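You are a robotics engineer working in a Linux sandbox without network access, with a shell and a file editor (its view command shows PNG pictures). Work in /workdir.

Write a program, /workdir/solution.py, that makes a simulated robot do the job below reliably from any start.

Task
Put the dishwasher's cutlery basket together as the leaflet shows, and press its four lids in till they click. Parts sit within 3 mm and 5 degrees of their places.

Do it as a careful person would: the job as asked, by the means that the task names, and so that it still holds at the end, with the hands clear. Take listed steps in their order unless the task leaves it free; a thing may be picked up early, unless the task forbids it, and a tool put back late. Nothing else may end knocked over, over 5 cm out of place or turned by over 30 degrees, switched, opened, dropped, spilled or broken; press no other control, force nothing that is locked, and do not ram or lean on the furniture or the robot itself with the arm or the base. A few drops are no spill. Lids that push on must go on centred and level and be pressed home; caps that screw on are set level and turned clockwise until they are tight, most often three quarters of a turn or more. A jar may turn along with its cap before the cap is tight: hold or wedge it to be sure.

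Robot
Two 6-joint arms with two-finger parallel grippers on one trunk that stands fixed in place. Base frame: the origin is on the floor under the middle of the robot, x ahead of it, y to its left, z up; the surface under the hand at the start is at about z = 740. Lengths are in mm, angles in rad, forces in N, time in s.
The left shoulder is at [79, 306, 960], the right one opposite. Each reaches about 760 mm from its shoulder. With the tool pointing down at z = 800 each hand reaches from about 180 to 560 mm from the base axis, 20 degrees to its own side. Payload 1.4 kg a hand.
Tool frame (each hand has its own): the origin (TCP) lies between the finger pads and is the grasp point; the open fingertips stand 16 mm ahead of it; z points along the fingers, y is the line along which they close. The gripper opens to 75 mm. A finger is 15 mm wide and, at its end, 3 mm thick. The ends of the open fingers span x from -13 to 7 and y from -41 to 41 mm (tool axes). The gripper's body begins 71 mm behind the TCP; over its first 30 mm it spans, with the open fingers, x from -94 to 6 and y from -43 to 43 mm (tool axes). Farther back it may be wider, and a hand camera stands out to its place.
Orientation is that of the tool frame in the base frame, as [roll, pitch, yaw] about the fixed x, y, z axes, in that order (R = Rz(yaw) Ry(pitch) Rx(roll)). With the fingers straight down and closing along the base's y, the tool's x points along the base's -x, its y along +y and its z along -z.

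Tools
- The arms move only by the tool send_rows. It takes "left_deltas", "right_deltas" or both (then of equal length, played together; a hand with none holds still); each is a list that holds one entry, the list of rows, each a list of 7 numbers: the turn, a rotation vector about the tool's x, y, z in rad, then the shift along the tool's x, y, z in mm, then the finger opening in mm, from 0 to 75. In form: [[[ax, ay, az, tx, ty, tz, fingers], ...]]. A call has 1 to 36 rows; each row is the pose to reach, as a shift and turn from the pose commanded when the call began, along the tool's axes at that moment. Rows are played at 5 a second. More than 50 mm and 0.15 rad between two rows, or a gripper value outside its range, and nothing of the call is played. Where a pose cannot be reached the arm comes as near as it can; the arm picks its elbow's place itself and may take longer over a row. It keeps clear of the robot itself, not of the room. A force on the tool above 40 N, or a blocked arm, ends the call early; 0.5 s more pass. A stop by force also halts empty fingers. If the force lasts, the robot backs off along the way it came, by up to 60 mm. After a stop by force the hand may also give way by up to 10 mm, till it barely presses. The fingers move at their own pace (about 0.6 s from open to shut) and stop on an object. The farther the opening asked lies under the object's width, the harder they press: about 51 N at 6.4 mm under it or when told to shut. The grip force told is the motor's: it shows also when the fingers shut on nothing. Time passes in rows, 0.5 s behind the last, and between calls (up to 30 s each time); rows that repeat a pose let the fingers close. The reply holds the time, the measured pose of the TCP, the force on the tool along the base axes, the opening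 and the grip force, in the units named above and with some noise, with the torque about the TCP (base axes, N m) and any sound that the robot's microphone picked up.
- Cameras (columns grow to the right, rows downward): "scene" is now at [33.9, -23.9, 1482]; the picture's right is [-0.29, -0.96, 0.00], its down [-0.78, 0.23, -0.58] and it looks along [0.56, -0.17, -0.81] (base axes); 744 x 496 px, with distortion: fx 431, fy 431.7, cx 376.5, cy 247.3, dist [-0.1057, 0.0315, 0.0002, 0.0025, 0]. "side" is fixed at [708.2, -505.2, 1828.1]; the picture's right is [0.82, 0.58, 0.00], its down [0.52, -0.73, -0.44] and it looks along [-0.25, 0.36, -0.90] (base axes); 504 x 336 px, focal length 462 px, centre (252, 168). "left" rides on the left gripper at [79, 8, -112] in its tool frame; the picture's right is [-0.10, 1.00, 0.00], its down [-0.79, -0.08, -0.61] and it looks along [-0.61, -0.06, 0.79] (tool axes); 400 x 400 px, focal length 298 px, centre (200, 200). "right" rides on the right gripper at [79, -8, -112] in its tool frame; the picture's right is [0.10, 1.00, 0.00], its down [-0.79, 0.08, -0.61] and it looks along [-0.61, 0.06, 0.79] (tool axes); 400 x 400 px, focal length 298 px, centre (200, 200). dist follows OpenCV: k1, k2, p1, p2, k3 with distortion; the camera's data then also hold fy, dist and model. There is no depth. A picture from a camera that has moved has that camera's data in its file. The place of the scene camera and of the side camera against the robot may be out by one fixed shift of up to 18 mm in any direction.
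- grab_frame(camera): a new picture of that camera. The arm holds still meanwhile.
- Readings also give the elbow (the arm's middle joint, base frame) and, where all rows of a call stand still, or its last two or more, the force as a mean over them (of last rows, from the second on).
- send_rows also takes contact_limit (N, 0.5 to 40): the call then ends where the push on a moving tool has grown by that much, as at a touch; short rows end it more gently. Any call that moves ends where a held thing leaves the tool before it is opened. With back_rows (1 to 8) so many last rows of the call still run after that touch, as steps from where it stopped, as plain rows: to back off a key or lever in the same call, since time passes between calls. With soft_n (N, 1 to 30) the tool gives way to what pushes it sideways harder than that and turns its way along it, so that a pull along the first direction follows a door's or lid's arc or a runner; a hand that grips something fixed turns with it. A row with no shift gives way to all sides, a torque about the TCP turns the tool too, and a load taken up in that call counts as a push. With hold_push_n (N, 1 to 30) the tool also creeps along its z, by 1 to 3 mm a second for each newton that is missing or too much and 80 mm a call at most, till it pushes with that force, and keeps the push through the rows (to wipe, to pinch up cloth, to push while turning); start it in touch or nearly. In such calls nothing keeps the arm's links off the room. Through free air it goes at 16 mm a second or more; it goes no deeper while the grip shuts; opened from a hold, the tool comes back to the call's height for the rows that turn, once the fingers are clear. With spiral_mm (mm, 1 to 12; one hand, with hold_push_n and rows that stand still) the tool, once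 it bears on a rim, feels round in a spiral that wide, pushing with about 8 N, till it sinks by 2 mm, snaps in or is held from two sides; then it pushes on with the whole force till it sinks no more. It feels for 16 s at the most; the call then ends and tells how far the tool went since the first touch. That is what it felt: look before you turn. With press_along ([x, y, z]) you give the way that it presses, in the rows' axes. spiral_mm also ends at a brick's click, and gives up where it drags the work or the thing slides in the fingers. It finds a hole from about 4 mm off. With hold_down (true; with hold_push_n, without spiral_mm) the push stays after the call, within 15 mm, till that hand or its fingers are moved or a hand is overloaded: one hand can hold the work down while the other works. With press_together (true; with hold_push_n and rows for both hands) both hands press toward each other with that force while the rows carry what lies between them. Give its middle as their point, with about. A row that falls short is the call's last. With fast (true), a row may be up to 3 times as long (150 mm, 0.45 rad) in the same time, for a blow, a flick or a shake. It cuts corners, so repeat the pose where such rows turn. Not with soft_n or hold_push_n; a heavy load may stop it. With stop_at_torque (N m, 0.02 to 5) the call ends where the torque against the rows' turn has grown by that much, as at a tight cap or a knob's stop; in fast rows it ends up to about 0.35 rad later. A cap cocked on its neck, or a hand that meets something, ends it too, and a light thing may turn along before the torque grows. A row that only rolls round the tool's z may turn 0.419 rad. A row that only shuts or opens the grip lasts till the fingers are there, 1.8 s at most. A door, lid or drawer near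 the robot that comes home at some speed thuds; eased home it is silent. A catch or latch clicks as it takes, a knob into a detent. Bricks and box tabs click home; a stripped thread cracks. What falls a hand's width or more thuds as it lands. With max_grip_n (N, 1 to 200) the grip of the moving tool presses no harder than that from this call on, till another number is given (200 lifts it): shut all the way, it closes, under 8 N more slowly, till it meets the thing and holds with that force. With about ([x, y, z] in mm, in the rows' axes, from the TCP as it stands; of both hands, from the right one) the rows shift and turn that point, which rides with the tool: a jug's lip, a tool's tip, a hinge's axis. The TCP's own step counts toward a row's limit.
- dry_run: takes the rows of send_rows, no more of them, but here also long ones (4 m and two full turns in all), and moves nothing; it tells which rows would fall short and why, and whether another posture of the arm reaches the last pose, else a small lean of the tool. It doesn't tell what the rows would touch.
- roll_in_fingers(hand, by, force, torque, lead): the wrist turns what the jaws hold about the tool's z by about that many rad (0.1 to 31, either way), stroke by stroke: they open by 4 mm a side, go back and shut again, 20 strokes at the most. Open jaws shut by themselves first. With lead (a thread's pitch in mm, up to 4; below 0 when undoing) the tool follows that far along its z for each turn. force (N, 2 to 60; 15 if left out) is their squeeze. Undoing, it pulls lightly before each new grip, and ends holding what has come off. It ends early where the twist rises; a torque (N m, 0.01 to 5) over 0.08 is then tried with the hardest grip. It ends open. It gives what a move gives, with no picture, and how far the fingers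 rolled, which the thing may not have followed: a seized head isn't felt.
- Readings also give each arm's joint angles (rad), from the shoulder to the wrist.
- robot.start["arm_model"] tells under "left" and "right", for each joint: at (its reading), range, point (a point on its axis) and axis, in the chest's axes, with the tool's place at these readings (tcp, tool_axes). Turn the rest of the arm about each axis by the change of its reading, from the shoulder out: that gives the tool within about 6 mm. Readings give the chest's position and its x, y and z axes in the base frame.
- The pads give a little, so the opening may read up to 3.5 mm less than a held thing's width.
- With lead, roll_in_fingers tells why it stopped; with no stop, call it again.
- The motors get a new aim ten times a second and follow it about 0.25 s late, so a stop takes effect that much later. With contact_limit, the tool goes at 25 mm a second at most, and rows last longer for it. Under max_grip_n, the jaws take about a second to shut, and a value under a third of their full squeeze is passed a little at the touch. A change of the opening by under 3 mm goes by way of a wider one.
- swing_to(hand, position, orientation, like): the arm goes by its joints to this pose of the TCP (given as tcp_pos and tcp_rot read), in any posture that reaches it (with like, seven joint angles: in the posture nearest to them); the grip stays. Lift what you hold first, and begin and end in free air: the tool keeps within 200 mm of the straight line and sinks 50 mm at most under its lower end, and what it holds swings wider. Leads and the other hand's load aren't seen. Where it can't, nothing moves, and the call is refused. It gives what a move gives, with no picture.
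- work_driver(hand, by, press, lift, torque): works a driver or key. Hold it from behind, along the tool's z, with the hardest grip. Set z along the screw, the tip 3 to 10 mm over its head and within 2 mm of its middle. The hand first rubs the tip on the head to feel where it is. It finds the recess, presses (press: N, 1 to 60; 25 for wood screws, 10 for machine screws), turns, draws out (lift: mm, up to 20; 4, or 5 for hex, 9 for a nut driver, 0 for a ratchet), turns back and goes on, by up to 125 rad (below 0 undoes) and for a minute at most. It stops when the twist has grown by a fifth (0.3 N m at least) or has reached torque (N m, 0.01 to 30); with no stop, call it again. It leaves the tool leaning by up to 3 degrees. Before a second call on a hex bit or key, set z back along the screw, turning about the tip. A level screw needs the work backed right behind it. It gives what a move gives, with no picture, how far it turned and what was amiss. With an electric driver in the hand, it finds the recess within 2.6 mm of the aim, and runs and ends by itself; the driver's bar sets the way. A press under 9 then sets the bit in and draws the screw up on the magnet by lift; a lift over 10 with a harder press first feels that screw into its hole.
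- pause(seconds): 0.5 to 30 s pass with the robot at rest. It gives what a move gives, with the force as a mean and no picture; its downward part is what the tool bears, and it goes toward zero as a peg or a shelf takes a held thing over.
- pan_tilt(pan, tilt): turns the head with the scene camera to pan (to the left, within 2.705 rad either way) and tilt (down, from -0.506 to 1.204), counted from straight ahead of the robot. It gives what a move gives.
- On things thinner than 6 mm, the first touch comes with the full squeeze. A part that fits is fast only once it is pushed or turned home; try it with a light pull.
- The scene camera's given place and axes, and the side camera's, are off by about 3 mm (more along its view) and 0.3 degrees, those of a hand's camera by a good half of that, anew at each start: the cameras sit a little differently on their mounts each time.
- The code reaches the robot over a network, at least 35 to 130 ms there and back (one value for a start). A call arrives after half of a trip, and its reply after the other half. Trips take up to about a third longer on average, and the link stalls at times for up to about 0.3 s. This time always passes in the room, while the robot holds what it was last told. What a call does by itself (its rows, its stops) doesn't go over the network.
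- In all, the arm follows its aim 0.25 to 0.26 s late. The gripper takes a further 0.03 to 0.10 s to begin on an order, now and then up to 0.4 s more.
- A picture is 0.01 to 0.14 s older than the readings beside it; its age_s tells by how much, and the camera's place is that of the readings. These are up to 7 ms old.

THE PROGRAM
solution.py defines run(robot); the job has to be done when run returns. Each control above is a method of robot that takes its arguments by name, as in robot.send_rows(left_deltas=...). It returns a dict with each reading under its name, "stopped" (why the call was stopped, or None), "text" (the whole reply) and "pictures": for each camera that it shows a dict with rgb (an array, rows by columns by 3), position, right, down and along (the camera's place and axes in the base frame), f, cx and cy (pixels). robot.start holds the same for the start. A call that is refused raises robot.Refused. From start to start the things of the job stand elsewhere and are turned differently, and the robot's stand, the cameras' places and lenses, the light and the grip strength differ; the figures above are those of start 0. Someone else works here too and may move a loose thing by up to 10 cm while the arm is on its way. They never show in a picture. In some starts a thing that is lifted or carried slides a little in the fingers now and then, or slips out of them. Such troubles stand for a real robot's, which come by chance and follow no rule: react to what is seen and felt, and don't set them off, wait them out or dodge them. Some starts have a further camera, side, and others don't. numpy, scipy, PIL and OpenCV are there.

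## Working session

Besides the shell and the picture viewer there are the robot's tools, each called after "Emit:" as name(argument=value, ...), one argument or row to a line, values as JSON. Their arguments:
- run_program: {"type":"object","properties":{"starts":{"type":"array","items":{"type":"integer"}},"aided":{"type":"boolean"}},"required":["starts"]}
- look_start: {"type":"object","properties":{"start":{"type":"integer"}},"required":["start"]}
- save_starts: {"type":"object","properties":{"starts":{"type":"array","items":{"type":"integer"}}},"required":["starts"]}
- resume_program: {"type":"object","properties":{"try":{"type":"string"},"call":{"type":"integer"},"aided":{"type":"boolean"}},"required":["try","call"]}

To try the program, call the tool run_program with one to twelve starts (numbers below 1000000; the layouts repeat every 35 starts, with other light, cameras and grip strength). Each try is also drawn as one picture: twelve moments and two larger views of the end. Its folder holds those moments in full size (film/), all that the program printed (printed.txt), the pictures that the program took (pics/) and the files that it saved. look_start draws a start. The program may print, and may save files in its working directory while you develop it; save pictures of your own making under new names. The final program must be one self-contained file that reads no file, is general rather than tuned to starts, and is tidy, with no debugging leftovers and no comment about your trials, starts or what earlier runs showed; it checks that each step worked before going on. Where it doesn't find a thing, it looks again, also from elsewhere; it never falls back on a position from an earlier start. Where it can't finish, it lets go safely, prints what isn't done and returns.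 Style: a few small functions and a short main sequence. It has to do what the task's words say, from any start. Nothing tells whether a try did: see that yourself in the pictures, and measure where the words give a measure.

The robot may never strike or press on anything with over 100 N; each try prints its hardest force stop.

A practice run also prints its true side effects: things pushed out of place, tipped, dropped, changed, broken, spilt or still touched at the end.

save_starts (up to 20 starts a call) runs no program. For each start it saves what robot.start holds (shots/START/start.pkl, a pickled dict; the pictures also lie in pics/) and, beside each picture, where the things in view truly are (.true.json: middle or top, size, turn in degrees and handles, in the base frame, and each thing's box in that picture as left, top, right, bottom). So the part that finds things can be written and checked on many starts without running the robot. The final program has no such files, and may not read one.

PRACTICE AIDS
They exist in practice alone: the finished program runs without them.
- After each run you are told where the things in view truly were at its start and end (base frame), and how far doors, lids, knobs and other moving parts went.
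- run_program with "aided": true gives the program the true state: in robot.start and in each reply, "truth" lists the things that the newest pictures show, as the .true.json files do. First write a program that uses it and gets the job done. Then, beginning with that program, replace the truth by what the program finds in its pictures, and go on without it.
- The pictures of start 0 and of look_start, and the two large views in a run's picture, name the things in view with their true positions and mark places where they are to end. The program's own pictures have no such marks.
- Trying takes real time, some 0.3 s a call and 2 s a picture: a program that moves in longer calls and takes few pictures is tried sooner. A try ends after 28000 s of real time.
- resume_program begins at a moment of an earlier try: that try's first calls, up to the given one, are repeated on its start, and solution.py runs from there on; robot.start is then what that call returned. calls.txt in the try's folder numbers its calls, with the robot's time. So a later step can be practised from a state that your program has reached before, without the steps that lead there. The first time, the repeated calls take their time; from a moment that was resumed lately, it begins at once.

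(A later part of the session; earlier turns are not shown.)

View /workdir/v/a.png

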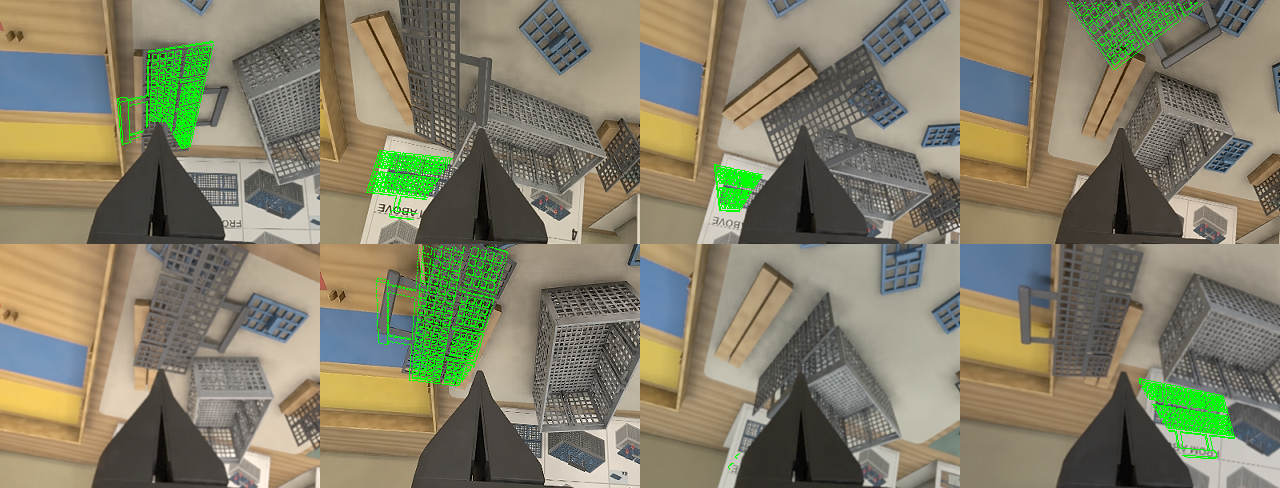

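```bash
cd /workdir && wc -l src/*.py && cat build.sh && cat src/a_geometry.py src/b_parts.py
```

```text
   87 src/a_geometry.py
  135 src/b_parts.py
  174 src/c_vision.py
  196 src/d_arm.py
  134 src/e_cell.py
  130 src/f_find.py
  457 src/g_job.py
   95 src/h_main.py
 1408 total
#!/bin/bash
# usage: build.sh [extra files]
cd /workdir; cat src/[a-z]_*.py "$@" > solution.py; python3 -m py_compile solution.py
import collections
import contextlib
import functools
import itertools
import re

import cv2
import numpy as np
from scipy.linalg import block_diag
from scipy.ndimage import gaussian_filter1d, maximum_filter
from scipy.spatial.transform import Rotation

TABLE = 740.0
DEG = np.pi / 180


# ---------------------------------------------------------------- poses (4 x 4 matrices, singly or stacked)

def shift(x=0.0, y=0.0, z=0.0):
    T = np.tile(np.eye(4), np.broadcast(x, y, z).shape + (1, 1))
    T[..., 0, 3], T[..., 1, 3], T[..., 2, 3] = x, y, z
    return T


def turn(axis, angle):
    i, j = ('xyz'.index(axis) + 1) % 3, ('xyz'.index(axis) + 2) % 3
    T = np.tile(np.eye(4), np.shape(angle) + (1, 1))
    T[..., i, i], T[..., i, j], T[..., j, i], T[..., j, j] = np.cos(angle), -np.sin(angle), np.sin(angle), np.cos(angle)
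    return T


def twist(x):
    T = shift(*np.moveaxis(np.asarray(x)[..., 3:], -1, 0))
    T[..., :3, :3] = Rotation.from_rotvec(np.asarray(x)[..., :3]).as_matrix()
    return T


def untwist(T):
    return np.concatenate([Rotation.from_matrix(T[..., :3, :3]).as_rotvec(), T[..., :3, 3]], -1)


def inv(T):
    return np.linalg.inv(T)


def apply(T, points):
    return np.asarray(points, float) @ np.swapaxes(T[..., :3, :3], -1, -2) + (T[..., None, :3, 3] if T.ndim > 2 else T[:3, 3])


def upright(T):
    """The pose on the table that is nearest to T."""
    return shift(*T[:2, 3], TABLE) @ turn('z', np.arctan2(T[1, 0], T[0, 0]))


def downward(heading, lean):
    """Tool axes with the fingers down, the hand facing along heading and the tips leaning forward."""
    return turn('z', heading) @ turn('y', np.pi - np.asarray(lean))


# ---------------------------------------------------------------- arm kinematics

UPPER, FORE, CRANK, WRIST = 264.0, 252.2, 0.24, 74.0
FLANGE = shift(44, 0, 166.3)
STIFFNESS = np.array([80, 80, 80, 10, 10, 10])  # N m per rad
LOW, HIGH = np.array([-2.5, -1.53, 0.3, -1.536, -1.536, -2.059]), np.array([2.5, 2.06, 3.05, 1.536, 1.536, 2.059])


def forward(q):
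    """Tool pose, seen from the shoulder, at joint angles q."""
    q = np.moveaxis(q, -1, 0)
    return (turn('z', q[0]) @ shift(x=20) @ turn('y', q[1]) @ shift(z=UPPER) @ turn('y', q[2] - CRANK) @ shift(z=FORE)
            @ turn('y', q[3] + CRANK) @ shift(z=WRIST) @ turn('x', q[4]) @ turn('z', q[5]) @ FLANGE)


def backward(T):
    """Joint angles for a tool pose seen from the shoulder, and the room (rad) left to the nearest limit."""
    wrist = T @ inv(FLANGE)
    pan = np.arctan2(wrist[..., 1, 3], wrist[..., 0, 3])
    M = turn('z', -pan) @ wrist
    pitch = np.arctan2(M[..., 0, 2], M[..., 2, 2]) % (2 * np.pi)
    out, up = M[..., 0, 3] - 20 - WRIST * np.sin(pitch), M[..., 2, 3] - WRIST * np.cos(pitch)
    cosine = (out ** 2 + up ** 2 - UPPER ** 2 - FORE ** 2) / (2 * UPPER * FORE)
    bend = np.arccos(np.clip(cosine, -1, 1))
    lift = np.arctan2(out, up) - np.arctan2(FORE * np.sin(bend), UPPER + FORE * np.cos(bend))
    q = np.stack([pan, lift, bend + CRANK, pitch - lift - bend - CRANK, -np.arcsin(np.clip(M[..., 1, 2], -1, 1)),
                  np.arctan2(M[..., 1, 0], M[..., 1, 1])], -1)
    return q, np.minimum(np.minimum(q - LOW, HIGH - q).min(-1), 0.995 - cosine)


# ---------------------------------------------------------------- the parts, built of boxes about the middle of their underside

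def box(x, y, z):
    return np.sort(np.array([x, y, z], float).T, axis=0)


def lattice(x, y, z, cells, bar=2.6, frame=4.0):
    whole, bars = box(x, y, z), []
    for axis in np.flatnonzero(cells):
        lo, hi = whole[:, axis]
        middles = np.linspace(lo + frame, hi - frame, cells[axis] + 1)[1:-1]
        for span in [(lo, lo + frame), (hi - frame, hi)] + [(m - bar / 2, m + bar / 2) for m in middles]:
            bars.append(whole.copy())
            bars[-1][:, axis] = span
    return bars


def mirrored(boxes, *axes):
    for axis in axes:
        boxes = boxes + [np.sort(b * (1 - 2 * np.eye(3)[axis]), axis=0) for b in boxes]
    return boxes


def pinch(x, y, z, heading, leans):
    """Tool poses with the fingertips at a point of a part."""
    return shift(x, y, z) @ downward(heading * DEG, np.array(leans) * DEG) @ shift(z=-16)


def both_ways(poses):
    """Every part looks the same when turned half round."""
    return (np.asarray(poses)[..., None, :, :] @ turn('z', np.array([0, np.pi]))).reshape(-1, 4, 4)


class Kind:
    """Fine boxes for seeing, coarse ones for keeping clear, ways to hold it, and the seats that it offers."""

    def __init__(self, name, boxes, solids, grips=(), width=0.0, seats=()):
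        self.name, self.boxes, self.solids, self.grips = name, boxes, solids, np.array(grips)
        self.width, self.seats = width, seats
        self.half = np.max(solids, (0, 1)) * (1, 1, 0)


PLATE = (-1.5, 1.5)
DIVIDER = Kind('divider',
               lattice((-51.5, 51.5), PLATE, (0, 41), (10, 0, 3)) + mirrored(lattice((2.5, 51.5), PLATE, (41, 83), (4, 0, 4)), 0),
               [box((-51.5, 51.5), PLATE, (0, 83))], pinch(-18, 0, 56, 0, range(5, 31, 5)), 3)
HANDLE = Kind('handle',
              lattice((-97.5, 97.5), PLATE, (43, 92), (20, 0, 4)) + [box((-39, 39), (-4.5, 4.5), (122, 133.5))]
              + mirrored(lattice((2.5, 46.75), PLATE, (0, 43), (4, 0, 4)) + lattice((51.75, 97.5), PLATE, (0, 43), (4, 0, 4))
                         + [box((28, 36), PLATE, (92, 122))], 0),
              [box((-97.5, 97.5), PLATE, (0, 92)), box((-39, 39), (-5, 5), (92, 134))], pinch(-75, 0, 66, 0, (20, 25, 30)), 3)
LID = Kind('lid', lattice((-45.5, 45.5), (-24.4, 24.4), (0, 8), (6, 1, 0)) + [box((-3.25, 3.25), (-12, 12), (8, 22))]
           + mirrored([box((-45.5, 45.5), (5.45, 8.2), (1.4, 6.6))], 1),
           [box((-45.5, 45.5), (-24.5, 24.5), (0, 8)), box((-3.25, 3.25), (-12, 12), (8, 22))],
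           [*pinch(0, 6, 11.5, 90, (5, 13, 21)), *pinch(0, -6, 11.5, 90, (22, 30))], 6.5)
RACK = Kind('rack', [box((-40, 40), (-62, 62), (0, 6))] + mirrored([box((-40, 40), y, (6, 22)) for y in ((2, 38), (42, 62))], 1),
            [box((-40, 40), (-62, 62), (0, 22))], seats=[(DIVIDER, shift(0, y, 6)) for y in (-40, 0, 40)])
STAND = Kind('stand', [box((-80, 80), (-22, 22), (0, 6))] + mirrored([box((-80, 80), (2, 22), (6, 22))], 1),
             [box((-80, 80), (-22, 22), (0, 22))], seats=[(HANDLE, shift(z=6))])
BASKET = Kind('basket',
              lattice((-101, 101), (-55, 55), (0, 3), (24, 13, 0))
              + mirrored(lattice((-101, 101), (52.5, 55), (3, 83), (20, 0, 7)) + [box((-101, 101), (52.5, 55), (83, 95))], 1)
              + mirrored(lattice((98.5, 101), (-52.5, 52.5), (3, 83), (0, 10, 7)) + [box((98.5, 101), (-55, 55), (83, 95))], 0)
              + mirrored([box((2.1, 4.6), (48, 52.5), (3, 92)), box((44.65, 47.15), (48, 52.5), (3, 83)),
                          box((51.35, 53.85), (48, 52.5), (3, 83)), box((94, 98.5), (2.1, 4.6), (3, 83)),
                          box((4.6, 20), (48.5, 52.5), (82, 86)), box((94.5, 98.5), (20, 52.5), (82, 86))], 0, 1),
              mirrored([box((-101, 101), (52.5, 55), (0, 95)), box((98.5, 101), (-55, 55), (0, 95))], 0, 1),
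              [grip for side in (-1, 1) for at in ((-74, side * 53.75, 83, 0), (side * 99.75, -14, 87, 90))
               for grip in pinch(*at, (10, 20, 30))], 2.5,
              [(DIVIDER, shift(x, 0, 3) @ turn('z', np.pi / 2)) for x in (-49.25, 0, 49.25)] + [(HANDLE, shift(z=3))]
              + [(LID, shift(x, y, 87)) for x in (-51.5, 51.5) for y in (-27, 27)])


STEP, PIECE = 1.5, 20.0


class Shape:
    """A kind with some of its seats filled: its boxes, and points along their edges, grouped in short pieces."""

    def __init__(self, kind, filled):
        bodies = [(kind, np.eye(4))] + [kind.seats[i] for i in filled]
        self.boxes, self.solids = (np.vstack([np.sort(apply(T, getattr(k, name)), axis=1) for k, T in bodies]) for name in ('boxes', 'solids'))
        self.points = np.vstack([apply(T, edges(k)[0]) for k, T in bodies])
        self.tangent, self.u, self.v = np.concatenate([edges(k)[1] @ T[:3, :3].T for k, T in bodies], 1)
        self.piece = np.concatenate([edges(k)[2] * 9 + i for i, (k, _) in enumerate(bodies)])
        self.long = np.bincount(self.piece)[self.piece] * STEP > .88 * PIECE
        self.skin = np.vstack([edge_points(b, 8.0)[:, :3] for b in self.solids])


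@functools.cache
def edges(kind):
    """Points on a kind's outer edges; the edge's direction and its faces' normals at each; the piece that it belongs to."""
    rows = np.unique(np.vstack([edge_points(b, STEP) for b in kind.boxes]), axis=0)
    tangent, u, v = (np.eye(3)[(rows[:, 3].astype(int) + i) % 3] for i in range(3))
    u, v, keep = u * rows[:, 4:5], v * rows[:, 5:6], np.ones(len(rows), bool)
    for probe in rows[:, :3] + .1 * np.array([u + v, u - v, v - u]):
        for b in kind.boxes:
            keep &= ~((probe > b[0]) & (probe < b[1])).all(1)
    key = np.c_[np.where(tangent > 0, np.round(rows[:, :3] / PIECE), rows[:, :3]), rows[:, 3:]][keep]
    return rows[keep, :3], np.array([tangent, u, v])[:, keep], np.unique(key, axis=0, return_inverse=True)[1].ravel()


def edge_points(b, step):
    """Rows of x, y, z, the edge's axis and the outward signs of its two faces."""
    rows = []
    for axis, side_j, side_k in itertools.product(range(3), (0, 1), (0, 1)):
        j, k = (axis + 1) % 3, (axis + 2) % 3
        ticks = (np.arange(np.ceil(b[0, axis] / step - .3), np.floor(b[1, axis] / step - .7) + 1) + .5) * step
        rows.append(np.tile([0., 0, 0, axis, 2 * side_j - 1, 2 * side_k - 1], (len(ticks), 1)))
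        rows[-1][:, axis], rows[-1][:, j], rows[-1][:, k] = ticks, b[side_j, j], b[side_k, k]
    return np.vstack(rows)


@functools.cache
def shape_of(kind, filled=frozenset()):
    return Shape(kind, filled)


def finger(opening, side):
    """Points on the four long edges of a finger, in the tool frame."""
    return np.array([(x, side * (opening / 2 + y), 16 - h) for h in range(0, 76, 5) for x in (5, -3 - 1.1 * h) for y in (0, 3 + .3 * h)])


@functools.cache
def hand(opening):
    bodies = (box((-94, 6), (-43, 43), (-101, -71)), box((65, 108), (-25, 25), (-140, -106)), box((-84, -4), (-40, 40), (-200, -150)))
    return np.vstack([finger(opening, 1), finger(opening, -1)] + [edge_points(b, 14.0)[:, :3] for b in bodies])


def gap(points, boxes):
    """The least distance from a set of points (or from each of several sets) to some boxes."""
    points = points[..., None, :]
    return np.sqrt(((points - np.clip(points, boxes[:, 0], boxes[:, 1])) ** 2).sum(-1).min((-1, -2)))
```

```bash
cd /workdir && cat src/c_vision.py src/d_arm.py
```

```text
# ---------------------------------------------------------------- seeing: the parts' edges are fitted to the hand cameras' pictures

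def hidden(boxes, eye, points):
    slope = (1 / (points - eye + 1e-9)).astype(np.float32)
    corners = (boxes - eye).astype(np.float32)
    enter = np.zeros((len(points), len(boxes)), np.float32)
    leave = np.ones_like(enter)
    for axis in range(3):
        a, b = np.outer(slope[:, axis], corners[:, 0, axis]), np.outer(slope[:, axis], corners[:, 1, axis])
        enter, leave = np.maximum(enter, np.minimum(a, b)), np.minimum(leave, np.maximum(a, b))
    return (enter < leave).any(1)


class View:
    """A hand camera's picture, with the arm's joint readings at that time. All poses here are in that hand's tool frame."""

    def __init__(self, picture, arm):
        self.rgb, self.arm, self.q, self.mount = picture['rgb'], arm, arm.q, arm.mount
        self.focal, self.centre = picture['f'], np.array([picture['cx'], picture['cy']]) - .5
        light = np.log(self.rgb.astype(np.float32) + 15)
        grey = cv2.GaussianBlur(light.mean(2), (0, 0), .6)
        tint = cv2.GaussianBlur(light[..., 0] - light[..., 2], (0, 0), .8) * 1.5
        slope = np.dstack([cv2.Sobel(plane, cv2.CV_32F, dx, 1 - dx, ksize=1) for plane in (grey, tint) for dx in (1, 0)])
        energy = cv2.GaussianBlur((slope ** 2).sum(2), (0, 0), 2.5)
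        self.free = np.ones(grey.shape, np.uint8)
        self.free[int(self.project([[6, 0, -62]])[0, 1]):] = 0
        for side in (-1, 1):
            cv2.fillConvexPoly(self.free, cv2.convexHull(self.project(finger(arm.width, side)).astype(np.int32)), 0)
        self.free = cv2.erode(self.free, np.ones((7, 7), np.uint8), borderValue=0)
        self.slope = slope / np.sqrt(energy + .03 ** 2)[..., None] * self.free[..., None]
        blue = cv2.morphologyEx(cv2.GaussianBlur(-tint, (0, 0), 1), cv2.MORPH_CLOSE, np.ones((13, 13), np.uint8))
        self.grey, self.busy = grey, np.clip(np.log(cv2.erode(energy, np.ones((7, 7), np.uint8)) / .11 ** 2 + 1e-9), -1, 1)
        self.blue = np.minimum(np.clip((blue - .2) / .15, -1, 1), 2 * cv2.GaussianBlur(self.busy, (0, 0), 3) + 1)

    def tool(self, x=None):
        return self.arm.pose(x, self.q)

    def relative(self, thing):
        """A thing's pose in this view, as a function of the belief."""
        return lambda x: inv(self.tool(x)) @ thing.pose(x)

    def share(self, thing):
        """How much of a thing lies within the picture."""
        return self.sees(apply(inv(self.tool()) @ thing.pose(), thing.shape.skin)).mean()

    def project(self, points):
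        local = apply(inv(self.mount), points)
        return local[..., :2] / np.maximum(local[..., 2:], 1) * self.focal + self.centre

    def sees(self, points):
        pixel = np.clip(np.round(self.project(points)), 0, np.array(self.free.shape[::-1]) - 1).astype(int)
        return self.free[pixel[..., 1], pixel[..., 0]] > 0

    def visible(self, shape, T, others=()):
        """Which edge points show, with other (shape, pose) pairs in the way."""
        eye = self.mount[:3, 3]
        to_eye = apply(inv(T), eye) - shape.points
        points = apply(T, shape.points + .05 * (shape.u + shape.v))
        shown = (((to_eye * shape.u).sum(1) > 0) | ((to_eye * shape.v).sum(1) > 0)) & self.sees(points)
        for body, place in [*others, (shape, T)]:
            local_eye, local = apply(inv(place), eye), apply(inv(place), points)
            behind = shown & hidden(np.array([[body.boxes.min((0, 1)), body.boxes.max((0, 1))]]), local_eye, local)
            shown[behind] = ~hidden(body.boxes, local_eye, local[behind])
        return np.flatnonzero(shown)

    def profiles(self, shape, T, shown, reach):
        """Per piece of edge: contrast against sideways offset, that offset's rate with the pose, and a weight."""
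        shown = shown[np.argsort(shape.piece[shown], kind='stable')]
        points = shape.points[shown]
        pixel = self.project(apply(T, points))
        along = (self.project(apply(T, points + .1 * shape.tangent[shown])) - pixel) * 10 * STEP
        length = np.linalg.norm(along, axis=1) + 1e-9
        normal = (along[:, ::-1] * [-1, 1] / length[:, None]).astype(np.float32)
        rate = ((self.project(apply(T @ twist(np.eye(6) * 1e-4), points)) - pixel) * normal).sum(2).T * 1e4
        offsets = np.arange(-reach, reach + .1, .5, dtype=np.float32)
        found = cv2.remap(self.slope, pixel[:, None].astype(np.float32) + offsets[:, None] * normal[:, None], None, cv2.INTER_LINEAR)
        across = found[..., 0::2] * normal[:, None, :1] + found[..., 1::2] * normal[:, None, 1:]
        starts = np.flatnonzero(np.diff(shape.piece[shown], prepend=-1))
        share = (length / np.repeat(np.add.reduceat(length, starts), np.diff(starts, append=len(length)))).astype(np.float32)
        strength = np.minimum((np.add.reduceat(across * share[:, None, None], starts) ** 2).sum(2), 2)
        strength -= gaussian_filter1d(strength, 8, axis=1, mode='reflect')
        cell = tuple(np.clip(pixel[:, ::-1], 0, np.array(self.free.shape) - 1).astype(int).T)
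        crowd = np.zeros(self.free.shape, np.float32)
        np.add.at(crowd, cell, length)
        weight = np.add.reduceat(length / np.maximum(cv2.GaussianBlur(crowd, (0, 0), 2)[cell] * 5, 1), starts) / 30
        return strength, np.add.reduceat(rate * share[:, None], starts), weight


def climb(profiles, spread, start, x, blurs, keep):
    """Lets a swarm of pose changes x climb the edge profiles; gives the best distinct ones with their scores."""
    strength, rate, weight = profiles
    rate, weight = (rate @ spread).astype(np.float32), weight.astype(np.float32)
    reach, base = (strength.shape[1] - 1) / 4, np.arange(len(weight), dtype=np.int32) * strength.shape[1]

    def judge(x):
        at = np.clip(2 * (x.astype(np.float32) @ rate.T + reach), 0, 4 * reach - .01)
        index = at.astype(np.int32)
        at -= index
        index += base
        value = (smooth[index] * (1 - at) + smooth[index + 1] * at) @ weight - .5 * ((x + start) ** 2).sum(1)
        return value, ((slope[index] * (1 - at) + slope[index + 1] * at) * weight) @ rate - (x + start)

    for blur in blurs:
        smooth = gaussian_filter1d(strength, 2 * blur + .1, axis=1, mode='constant')
        slope = np.gradient(smooth, .5, axis=1)
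        curve = np.abs(np.gradient(slope, .5, axis=1)).mean(1) @ weight / weight.sum()
        smooth, slope = smooth.ravel(), slope.ravel()
        solve, gain = inv((rate.T * weight) @ rate * curve + np.eye(6)), np.ones((len(x), 1))
        score, uphill = judge(x)
        for _ in range(7):
            trial = x + gain * (uphill @ solve)
            new_score, new_uphill = judge(trial)
            better = (new_score > score)[:, None]
            x, uphill, gain = np.where(better, trial, x), np.where(better, new_uphill, uphill), gain * np.where(better, 1.5, .3)
            score = np.maximum(score, new_score)
        best = np.argsort(-score)[:max(len(x) // 2, keep)]
        x, score = x[best], score[best]
    picks = []
    for i in range(len(x)):
        if len(picks) < keep and (np.abs((x[picks] - x[i]) @ rate.T).mean(1) > .7).all():
            picks.append(i)
    return start + x[picks], score[picks]


def fingertip_offset(views):
    """By how many pixels the shut fingertips stand off their place in some views."""
    grey, shifts = np.max([view.grey for view in views], 0), np.mgrid[-12:12:.25, -12:12:.25].reshape(2, -1).T

    def light(out):
        outline = [(5.7, side * (1.5 + .2 * h + out), 16 - h) for side in (-1, 1) for h in range(1, 21)]
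        outline += [(5.7 + out, y, 16 + out) for y in np.linspace(-1, 1, 12)]
        return cv2.remap(grey, (views[0].project(outline) + shifts[:, None]).astype(np.float32), None, cv2.INTER_CUBIC).sum(1)
    return shifts[np.argmax(light(.4) - light(-.4))]


Fit = collections.namedtuple('Fit', 'pose score quality noise')


def fit(view, shape, guess, cov, others, random):
    """The pose near guess (whose error has covariance cov) at which the shape's edges best match the picture."""
    spread, zero = np.linalg.cholesky(cov), np.zeros(6)

    def polish(x, shown, size, count):
        profiles = view.profiles(shape, guess @ twist(spread @ x), shown, 10)
        rate = profiles[1] @ spread
        steps = random.normal(size=(count, 6)) @ np.linalg.cholesky(inv(rate.T @ rate / len(rate) * 6 / size ** 2 + np.eye(6))).T
        steps[0] = 0
        xs, scores = climb(profiles, spread, x, steps, (.6, .3, 0), 1)
        return scores[0], xs[0], profiles

    shown, starts = view.visible(shape, guess, others), [zero]
    outline = shown[shape.long[shown]]
    if len(outline) > 20:
        scatter = np.median(np.linalg.norm(view.profiles(shape, guess, outline, 1)[1] @ spread, axis=1))
        profiles = view.profiles(shape, guess, outline, int(np.clip(3 * scatter + 5, 8, 60)))
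        for blurs in ((3, 1.5, .7), (1.5, .7)):
            starts += list(climb(profiles, spread, zero, random.normal(size=(300, 6)), blurs, 3)[0])
    if len(shown) > 20:
        x = max((polish(x, shown, 3, 60) for x in starts), key=lambda result: result[0])[1]
        shown = view.visible(shape, guess @ twist(spread @ x), others)
    if len(shown) <= 20:
        return Fit(guess, 0.0, 0.0, cov)
    score, x, (_, rate, weight) = polish(polish(x, shown, 3, 100)[1], shown, .5, 4)
    noise = inv((rate.T * weight) @ rate * min(1, 20 / weight.sum()) + inv(doubt(30, 100)))
    return Fit(guess @ twist(spread @ x), score, score / weight.sum(), noise)


def doubt(degrees, mm, about=(0, 0, 0)):
    """Covariance of a pose that may be turned (about a point) and shifted by so much along each axis."""
    spread = np.diag(np.r_[np.ones(3) * degrees * DEG, np.ones(3) * mm])
    spread[3:, :3] = np.cross(about, spread[:3, :3]).T
    return spread @ spread.T


# ---------------------------------------------------------------- what is believed about the arms' errors and the things' places

class Belief:
    """A Kalman filter over rows of six numbers: each corrects a pose or an arm's joint readings."""

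    def __init__(self):
        self.x, self.cov = np.zeros((0, 6)), np.zeros((0, 0))

    def add(self, cov):
        self.x, self.cov = np.vstack([self.x, np.zeros(6)]), block_diag(self.cov, cov)
        return len(self.x) - 1

    def loosen(self, row, cov, forget=False):
        span = slice(6 * row, 6 * row + 6)
        if forget:
            self.x[row] = self.cov[span] = self.cov[:, span] = 0
        self.cov[span, span] += cov

    def predict(self, model, x):
        nudged = x + np.eye(x.size).reshape(-1, *x.shape) * 1e-5
        return model(x), untwist(inv(model(x)) @ model(nudged)).T * 1e5

    def absorb(self, model, seen, noise):
        x = self.x
        for _ in range(3):
            pose, rate = self.predict(model, x)
            gain = self.cov @ rate.T @ inv(rate @ self.cov @ rate.T + noise)
            x = self.x + (gain @ (untwist(inv(pose) @ seen) + rate @ (x - self.x).ravel())).reshape(-1, 6)
        cov = self.cov - gain @ rate @ self.cov
        self.x, self.cov = x, (cov + cov.T) / 2


def resting(degrees, mm):
    """The doubt about a thing that stands level on the table."""
    return doubt([.05, .05, degrees], [mm, mm, .1])


class Thing:
    """A thing on the table."""

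    def __init__(self, belief, kind, filled):
        self.belief, self.kind, self.filled = belief, kind, frozenset(filled)
        self.origin, self.row = np.eye(4), belief.add(resting(10, 30))

    def put(self, place, cov):
        self.origin = place
        self.belief.loosen(self.row, cov, forget=True)

    def pose(self, x=None):
        return self.origin @ twist((self.belief.x if x is None else x)[..., self.row, :])

    @property
    def shape(self):
        return shape_of(self.kind, self.filled)


class Load:
    """A part in a hand. Its row of the belief tells how it has slid, in the tool frame."""

    def __init__(self, arm, part, grip, bound_for):
        self.arm, self.part, self.kind, self.shape = arm, part, part.kind, shape_of(part.kind)
        self.origin, self.row, self.bound_for, self.tries = inv(grip), arm.load_row, bound_for, 0
        arm.belief.loosen(self.row, doubt([.4, 1, .4], [.7, .3, .7]), forget=True)

    def pose(self, x=None):
        return self.arm.pose(x) @ twist((self.arm.belief.x if x is None else x)[..., self.row, :]) @ self.origin

    @property
    def grip(self):
        return inv(self.pose()) @ self.arm.pose()

    def slid(self, *amounts):
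        """The part's poses, from where it is believed to be, after sliding down in the fingers by so many times 10 degrees and mm."""
        return self.grip @ twist(np.outer(amounts, (0, 10 * DEG, 0, 0, 0, 10))) @ inv(self.grip)


# ---------------------------------------------------------------- an arm

EMPTY = .9  # mm: fingers nearer together than this hold nothing


class Trouble(Exception):
    pass


def between(a, b, step=8.0):
    """Poses on the straight way from a (left out) to b."""
    way = untwist(inv(a) @ b)
    count = int(max(np.linalg.norm(way[3:]) / step, np.linalg.norm(way[:3]) / step * 200)) + 1
    return a @ twist(np.outer(np.arange(1, count + 1) / count, way))


def apart(a, b):
    """The distance (mm) and the angle (degrees) between two poses."""
    cosine = ((a[..., :3, :3] * b[..., :3, :3]).sum((-1, -2)) - 1) / 2
    return np.linalg.norm((a - b)[..., :3, 3], axis=-1), np.arccos(np.clip(cosine, -1, 1)) / DEG


class Arm:
    def __init__(self, robot, belief, name, side):
        self.robot, self.belief, self.name, self.side = robot, belief, name, side
        self.shoulder = shift(*robot.start['chest position']) @ shift(60, 300 * side)
        self.rows = [belief.add(doubt(.1, 2)), belief.add(np.eye(6) * .035 ** 2), belief.add(doubt(.4, 2.5))]
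        self.lag, self.bias = np.array([3.3, 12.5, 7, 5, 6.3, 5]) / 1000, np.array([0, -1, -3, 0, 0, 0]) / 1000
        self.opening, self.clicked, self.load, self.load_row = 75.0, False, None, belief.add(doubt(1, 1))
        self.read(robot.start)
        self.aim = self.q
        picture = robot.start['pictures'][name]
        self.mount = inv(self.shoulder @ forward(self.q)) @ shift(*picture['position'])
        self.mount[:3, :3] = self.mount[:3, :3] @ Rotation.from_matrix(np.c_[picture['right'], picture['down'], picture['along']]).as_matrix()

    def read(self, reply):
        tool = shift(*reply[self.name + '_tcp_pos'])
        tool[:3, :3] = Rotation.from_euler('xyz', reply[self.name + '_tcp_rot']).as_matrix()
        self.reply, self.q, self.width = reply, backward(inv(self.shoulder) @ tool)[0], reply[self.name + '_grip_width']
        self.clicked |= bool(re.search('heard:.*(snap|click)', reply['text']))

    def pose(self, x=None, q=None):
        """Where the tool truly is at the joint readings q."""
        base, joints, tool = np.moveaxis((self.belief.x if x is None else x)[..., self.rows, :], -2, 0)
        return self.shoulder @ twist(base) @ forward((self.q if q is None else q) + joints) @ twist(tool)

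    def solve(self, poses):
        base, joints, tool = self.belief.x[self.rows]
        q, room = backward(inv(self.shoulder @ twist(base)) @ poses @ inv(twist(tool)))
        return q - joints, room

    def send(self, aims):
        """Plays joint aims as rows; tells whether all of them were played."""
        poses = [self.shoulder @ forward(self.aim)]
        for pose in self.shoulder @ forward(aims):
            mm, degrees = apart(poses[-1], pose)
            poses += list(between(poses[-1], pose, 25)) if mm > 48 or degrees > 8.4 else [pose]
        for first in range(0, len(poses) - 1, 36):
            deltas = untwist(inv(poses[first]) @ np.array(poses[first + 1:first + 37]))
            self.read(self.robot.send_rows(**{self.name + '_deltas': [[[*map(float, row), float(self.opening)] for row in deltas]]}))
            cut_short = bool(self.reply['stopped']) or 'out of reach' in self.reply['text']
            self.aim = self.q if cut_short else aims[-1]
            if self.load and self.width < EMPTY:
                raise Trouble(f'the {self.load.kind.name} slipped out of the {self.name} hand')
            if cut_short:
                return False
        return True

    def follow(self, path, push=None):
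        """Follows joint angles, leading each joint by its friction. In free air that lead is learnt; in touch the load is pushed down (N)."""
        path = np.clip(np.vstack([path, path[-1]]), LOW + .03, HIGH - .03)
        self.belief.loosen(self.rows[1], np.eye(6) * (.0005 ** 2 + .004 ** 2 * np.abs(path[-1] - self.q).max()))
        if push:
            heights = (self.pose(q=self.q + np.eye(7, 6, -1) * 1e-5) @ inv(self.load.grip))[:, 2, 3]
            path = path - (heights[1:] - heights[0]) * 100 * push / STIFFNESS
        steps = np.diff(np.vstack([self.q, path]), axis=0) / .002
        ways = np.array(list(itertools.accumulate(steps, lambda way, step: np.clip(way + step, -1, 1), initial=np.zeros(6)))[1:])
        before = self.q, self.aim  #DBG
        done = self.send(path + self.bias + self.lag * ways)
        JOINTS(self.name, *before, path, ways[-1], self.aim, self.q, push, self.load is not None)  #DBG
        if done and push is None:
            short = np.clip(path[-1] - self.q, -.01, .01) * np.abs(ways[-1])
            self.lag, self.bias = np.clip(self.lag + .1 * short * ways[-1], .002, .02), np.clip(self.bias + .1 * short, -.02, .02)
        return done

    def path(self, poses, step=8.0):
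        """Joint angles along straight lines through some poses."""
        path, room = self.solve(np.vstack([between(a, b, step) for a, b in zip(poses, poses[1:])]))
        if room[-1] < 0:
            raise Trouble('a pose is out of reach')
        return path

    def line(self, *goals, step=8.0, push=None):
        return self.follow(self.path([self.pose(), *goals], step), push)

    def settle(self, goal, mm=1.0, step=8.0):
        for _ in range(3):
            self.line(goal, step=step)
            if apart(self.pose(), goal)[0] < mm:
                break

    def rise(self, mm):
        """Straight up, as far as the arm reaches."""
        path, room = self.solve(between(self.pose(), shift(z=mm) @ self.pose(), 12))
        path = path[np.cumprod(room > .02) > 0]
        if len(path):
            self.follow(path)

    def fingers(self, opening):
        self.opening = opening
        self.send(np.array([self.aim] * 3))

    def align(self, views):
        """Corrects the camera's place on the hand by where the shut fingertips show."""
        self.mount[:3, 3] -= self.mount[:3, :2] @ fingertip_offset(views) * apply(inv(self.mount), (5.7, 0, 16))[2] / views[0].focal

    def look(self):
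        return View(self.robot.grab_frame(camera=self.name)['pictures'][self.name], self)
```

```bash
cd /workdir && cat src/e_cell.py src/f_find.py
```

```text
# ---------------------------------------------------------------- the work cell: both arms and the things on the table

BEAM = [box((0, 158), (-450, 450), (TABLE, 862))]
BODY = shape_of(Kind('robot', BEAM, BEAM + mirrored([box((0, 125), (245, 355), (862, 1020))], 1)))
ROOM = np.vstack([BODY.solids, [box((-2000, 2000), (-2000, 2000), (0, TABLE))]])
WHOLE_HAND = np.array([box((-100, 110), (-50, 50), (-260, 16))])
LIKENESS = {BASKET: (.17, .16), RACK: (.4, .28), STAND: (.33, .23), LID: (.42, .3), DIVIDER: (.3, .25), HANDLE: (.3, .25)}  # near, far


class Cell:
    def __init__(self, robot):
        self.belief, self.things, self.area, self.setbacks, self.failed = Belief(), [], None, 0, []
        self.arms = [Arm(robot, self.belief, 'left', 1), Arm(robot, self.belief, 'right', -1)]
        self.missing = [Thing(self.belief, *entry) for entry in [(BASKET, ()), (RACK, (0, 1, 2)), (STAND, (0,))] + [(LID, ())] * 4]
        self.basket = self.missing[0]

    def all(self, kind):
        return [thing for thing in self.things if thing.kind is kind]

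    def other(self, arm):
        return self.arms[1 - self.arms.index(arm)]

    def whim(self, *shape):
        """Random numbers that grow with each setback, so that a plan that failed gives way to others."""
        return self.setbacks * np.random.default_rng(self.setbacks).random(shape)

    def clearance(self, points, but=()):
        return np.min([gap(points, ROOM)] + [gap(apply(inv(t.pose()), points), t.shape.solids) for t in self.things if t not in but], 0)

    def leeway(self, arm, tools, opening, but=()):
        """The hand's least clearance at some poses. The robot judges its own body by the readings, and keeps a margin from it."""
        as_read = arm.shoulder @ forward(arm.solve(tools)[0])
        margin = max(8 - 2 * self.setbacks, -3)
        return min(self.clearance(apply(tools, hand(opening)), but).min(), gap(apply(as_read, hand(opening)), BODY.solids).min() - margin)

    def route(self, arm, pose):
        """Joint angles to a pose, in an arc that clears everything if there is one; and by how much it keeps its distance."""
        goal, room = arm.solve(pose)
        if room < 0:
            raise Trouble('a pose is out of reach')
        other, length = self.other(arm), apart(arm.pose(), pose)[0]
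        body = np.vstack([hand(arm.opening), *(apply(inv(arm.load.grip) @ arm.load.slid(0, 1), arm.load.shape.skin) if arm.load else ())])
        time = np.linspace(0, 1, int(max(np.abs(goal - arm.q).max() / .085, length / 30)) + 4)
        share, best = time ** 2 * (3 - 2 * time), (None, -np.inf)
        for arc in (0, 0), (.08, 0), (.16, 0), (0, .2), (.25, 0), (0, .4), (.35, 0), (.2, .3), (0, .6), (.5, 0), (.3, .5), (.3, -.3):
            path = np.clip(arm.q + np.outer(share, goal - arm.q) - np.outer(np.sin(np.pi * time), (0, *arc, 0, 0, 0)), LOW, HIGH)
            points = apply(arm.pose(q=path), body)
            gaps = np.minimum(self.clearance(points), gap(apply(inv(other.pose()), points), WHOLE_HAND))
            spare = (gaps - np.minimum(35, np.minimum(gaps[0] + .2 * length * share, gaps[-1] + .2 * length * (1 - share)))).min()
            best = max(best, (path[1:], spare), key=lambda pair: pair[1])
            if spare > -3:
                break
        return best

    def travel(self, arm, *goals, roughly=False):
        """Goes by the joints to the first goal, and straight on to the others."""
        path, spare = self.route(arm, goals[0])
        if spare < -10:
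            arm.rise(60)
            path, spare = self.route(arm, goals[0])
        LOG('travel', arm.name, fmt(goals[0]), 'spare', round(spare, 1))  #DBG
        if not arm.follow(np.vstack([path] + ([arm.path(goals, 15)] if goals[1:] else []))) and not roughly:
            raise Trouble(f'the {arm.name} arm was stopped on its way')

    def descend(self, arm, goal):
        """Comes to a pose from above, by way of the highest point over it that is within reach."""
        above = [shift(z=z) @ goal @ turn('y', -lean * DEG) for z in (55, 40, 25) for lean in (0, 8)]
        self.travel(arm, *[pose for pose in above if arm.solve(pose)[1] > .05][:1], goal)

    def park(self, arm):
        home = shift(260, 400 * arm.side, 1000) @ downward(0, 0)
        if apart(arm.pose(), home)[0] > 60:
            self.travel(arm, home)

    def vantage(self, arm, point, distance, facing):
        """An easy and free pose from which the camera sees a point past the fingers, if possible along a given line."""
        point, other = np.asarray(point, float), self.other(arm)
        ahead = np.arctan2(*(point - arm.shoulder[:3, 3])[1::-1])
        swing, lean, far = (grid.ravel() for grid in np.meshgrid(np.arange(-75, 76, 15), np.arange(-10, 46, 5), np.arange(.7, 1.25, .1)))
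        ray = np.array([-.4, 0, .917])
        tools = shift(*point) @ downward(ahead + swing * DEG, lean * DEG) @ shift(*-(arm.mount[:3, 3] + np.outer(far * distance, ray)).T)
        room = arm.solve(tools)[1]
        merit = 2 * np.minimum(room, .2) - np.abs(far - 1) - np.abs(swing) / 400 - np.abs(lean - 10) / 150
        if facing is not None:
            merit += 1.5 * np.abs(tools[:, :3, :3] @ ray @ facing)
        for i in np.argsort(-merit):
            points = apply(tools[i], hand(arm.opening))
            if (room[i] > .05 and points[:, 2].min() > TABLE + 160 and self.clearance(points) > 45
                    and gap(apply(inv(other.pose()), points), WHOLE_HAND) > 60 and self.route(arm, tools[i])[1] > -10):
                return tools[i]

    def glance(self, arm, point, distance, facing=None):
        """A view of a point from a vantage; None if the arm has none."""
        if not arm.load:
            arm.opening = 0.0
        tool = self.vantage(arm, point, distance, facing)
        if tool is not None:
            self.travel(arm, tool, roughly=True)
            return arm.look()

    def match(self, view, thing, tries=1, starts=(np.eye(4),)):
        """Fits a thing from some starts about its believed pose; each further try sets out from near the best fit so far."""
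        guess, rate = self.belief.predict(view.relative(thing), self.belief.x)
        bodies = self.things + [arm.load for arm in self.arms if arm.load]
        others = [(body.shape, inv(view.tool()) @ body.pose()) for body in bodies if body is not thing] + [(BODY, inv(view.tool()))]
        cov, random = 2 * rate @ self.belief.cov @ rate.T + doubt(.3, 1), np.random.default_rng(0)
        found = max((fit(view, thing.shape, guess @ start, cov, others, random) for start in starts), key=lambda each: each.score)
        for jump in random.multivariate_normal(np.zeros(6), cov / 2, tries - 1):
            found = max(found, fit(view, thing.shape, found.pose @ twist(jump), cov, others, random), key=lambda each: each.score)
        SHOW(self, view.arm, view, thing, found, view.relative(thing))  #DBG
        return found

    def see(self, view, thing, *search):
        """Corrects the belief by a view of a thing; tells whether the thing was there."""
        found = self.match(view, thing, *search)
        there = found.quality > LIKENESS[thing.kind][int(apart(view.mount, found.pose)[0] > 330)] and found.score > 8
        if there:
            self.belief.absorb(view.relative(thing), found.pose, found.noise + doubt(.1, .3))
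        return there

    def confirm(self, arm, thing):
        self.belief.loosen(thing.row, resting(2, 6) if thing.kind is LID else resting(.3, .7))
        view = arm.look()
        if not self.see(view, thing, 3 if thing.kind is LID else 1) and not self.see(view, thing, 4):
            self.lose(thing)
        return view

    def lose(self, thing, why='is not where it was'):
        if thing in self.things and (thing.filled or thing.kind in (BASKET, LID)):
            self.things.remove(thing)
            self.missing.append(thing)
        raise Trouble(f'the {thing.kind.name} {why}')


# ---------------------------------------------------------------- finding the things

BENCH = np.array([(150, -420), (720, 420)])
SWEEPS = [(310, 200), (400, 100), (550, 190), (520, 0)], [(260, 90), (400, 310), (600, 100), (470, 170)]
CELL = 4.0


def cues(cell, view, kind):
    """A function that tells how much a view shows blue (for a lid) or lattice at some points, from -1 to 1, and whether it shows them."""
    free, to_tool = view.free.astype(np.float32), inv(view.tool())
    for thing in cell.things:
        for solid in thing.shape.solids:
            corners = view.project(apply(to_tool @ thing.pose(), list(itertools.product(*solid.T))))
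            cv2.fillConvexPoly(free, cv2.convexHull(corners.astype(np.int32)), 0)
    cue = np.dstack([view.blue if kind is LID else view.busy, free])
    return lambda points: cv2.remap(cue, view.project(apply(to_tool, points)).astype(np.float32), None, cv2.INTER_NEAREST)


def evidence(cell, views, kind, spots):
    """For spots on the table: how much the views show a lid or an upright lattice there."""
    total, count = 0, 0
    for cue in (cues(cell, view, kind) for view in views):
        found = np.array([cue(spots + (0, 0, z)) for z in ((6,) if kind is LID else (30, 48, 66, 82))])
        weight = found[..., 1].mean(0)
        total, count = total + weight * np.where(found[..., 1] > 0, found[..., 0], 1).min(0), count + weight
    return total / (count + .3)


@functools.cache
def stencils(shape):
    """For a shape turned in steps of 6 degrees: weights that are positive on its walls and negative around it."""
    x, y = np.mgrid[-33:34, -33:34] * CELL
    level = 60 if shape.solids[..., 2].max() > 60 else 4
    solids = shape.solids[shape.solids[:, 1, 2] > level]
    points = apply(turn('z', -np.arange(0, 360, 6) * DEG), np.c_[x.ravel(), y.ravel(), np.full(x.size, level)])[..., None, :]
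    on = gap(points, solids) < 2.5
    around = np.abs(gap(points, np.array([[solids.min((0, 1)), solids.max((0, 1))]])) - 16) < 6
    return (on / on.sum(1, keepdims=True) - .6 * around / around.sum(1, keepdims=True)).reshape(-1, *x.shape)


def vacant(cell, kind, place):
    """Whether a place's middle is well off every known thing; a lid may have been pushed away by a larger one."""
    return all(gap(apply(inv(t.pose()), [place[:3, 3]]), np.array([[-t.kind.half, t.kind.half]])) > 20
               for t in cell.things if kind is LID or t.kind is not LID)


def candidates(cell, views, thing, area, count):
    """The likeliest places of a thing within an area, the same way round as it last stood."""
    turns = (round(untwist(upright(thing.pose()))[2] / DEG / 6) + np.arange(-15, 15)) % 60
    x, y = np.meshgrid(*(np.arange(*span, CELL) for span in area.T), indexing='ij')
    seen = evidence(cell, views, thing.kind, np.dstack([x, y, np.full(x.shape, TABLE)]))
    scores = np.array([cv2.filter2D(seen, -1, stencil, borderType=cv2.BORDER_CONSTANT) for stencil in stencils(thing.shape)[turns]])
    peaks = (scores == maximum_filter(scores, (5, 7, 7), mode=('wrap', 'nearest', 'nearest'))) & (scores > .35)
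    k, i, j = np.argwhere(peaks)[np.argsort(-scores[peaks])].T
    return [place for place in shift(x[i, j], y[i, j], TABLE) @ turn('z', turns[k] * 6 * DEG) if vacant(cell, thing.kind, place)][:count]


def tumbles(cell, views, kind, area):
    """The likeliest poses of a plate that has fallen within an area, found by letting random ones vie with each other."""
    random, seen, (half, _, top) = np.random.default_rng(cell.setbacks), [cues(cell, view, kind) for view in views], kind.solids[0][1]
    middle, ticks = shift(z=top / 2), np.array(list(itertools.product(np.linspace(-1, 1, 7), [0], np.linspace(-1, 1, 5))))
    within, around = ticks * (half - 8, 0, top / 2 - 8), (ticks * (half + 10, 0, top / 2 + 10))[np.abs(ticks).max(1) == 1]
    poses = shift(*random.uniform(*area, (6000, 2)).T) @ twist(np.c_[Rotation.random(6000, random).as_rotvec(), np.zeros((6000, 3))])
    poses = shift(z=TABLE - apply(poses, within)[..., 2].min(1) + random.uniform(0, 35, 6000)) @ poses
    for size in np.geomspace(1, .08, 12):
        found = np.array([cue(apply(poses, np.vstack([within, around]))) for cue in seen])
        lattice_there = found.prod(-1).sum(0) / (found[..., 1].sum(0) + .5)
        best = poses[np.argsort(.6 * lattice_there[:, len(within):].mean(1) - lattice_there[:, :len(within)].mean(1))[:300]]
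        poses = np.vstack([best, np.repeat(best, 9, 0) @ twist(random.normal(size=(2700, 6)) * size * (.3, .3, .3, 20, 20, 20))])
    return best[0] @ turn('y', np.arange(4) * np.pi / 2) @ inv(middle)


def locate(cell, views, thing, area):
    """Searches some views for a thing whose place is unknown; tells whether it was found."""
    hits, last = [], thing.pose()
    for place in candidates(cell, views, thing, area, 5 if thing.kind is LID else 8):
        thing.put(place, resting(5, 7))
        nearest = sorted(views, key=lambda view: apart(view.tool(), place)[0] / 2000 - view.share(thing))
        fits = [(cell.match(view, thing), view) for view in nearest[:2] if view.share(thing) > .6]
        fits = [(found.score * found.quality, found, view) for found, view in fits
                if found.quality > LIKENESS[thing.kind][1] and found.score > 6]
        hits += [max(fits, key=lambda hit: hit[0])] if fits else []
    thing.put(last, resting(10, 30))
    if hits:
        _, found, view = max(hits, key=lambda hit: hit[0])
        thing.put(upright(view.tool() @ found.pose), resting(10, 30))
        cell.belief.absorb(view.relative(thing), found.pose, found.noise + doubt(.3, 1))
        cell.missing.remove(thing)
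        cell.things.append(thing)
        LOG('found', thing.kind.name, fmt(thing.pose()), round(found.score), round(found.quality, 2))  #DBG
    return bool(hits)


def study(cell, views, area):
    """Lets the known things in some views correct the belief, and searches each view for missing lids."""
    for view in views:
        cell.belief.loosen(view.arm.rows[1], np.eye(6) * .003 ** 2)
        for thing in cell.things:
            if view.share(thing) > .6:
                cell.see(view, thing, 3)
        all(locate(cell, [view], thing, area) for thing in list(cell.missing) if thing.kind is LID)


def survey(cell):
    """Looks where a lost thing was last seen, then over the whole bench and again from elsewhere, till everything is found."""
    views, rounds = [], [([[(x, y * arm.side) for x, y in sweep] for arm in cell.arms], BENCH) for sweep in SWEEPS]
    if cell.area is not None:
        last = cell.missing[0].pose()[:2, 3]
        rounds.insert(0, ([[last, last + (-60, 60 * arm.side)] for arm in cell.arms], last + [[-150], [150]]))
    for points, area in rounds:
        for arm, aims in zip(cell.arms, points):
            if not arm.load:
                cell.park(cell.other(arm))
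                fresh = [view for aim in aims if (view := cell.glance(arm, (*aim, TABLE), 400))]
                if len(fresh) > 2:
                    arm.align(fresh)
                views += fresh
                study(cell, fresh, area)
        for thing in [thing for thing in cell.missing if thing.kind is not LID]:
            if views and locate(cell, views, thing, area):
                for view in views:
                    if view.share(thing) > .6:
                        cell.see(view, thing)
        if not cell.missing:
            corners = np.vstack([footprint(thing.kind, thing.pose()) for thing in cell.things])[:, :2]
            cell.area = np.array([corners.min(0), corners.max(0)]) if cell.area is None else cell.area
            return
    raise Trouble(f'the {cell.missing[0].kind.name} was not found')
```

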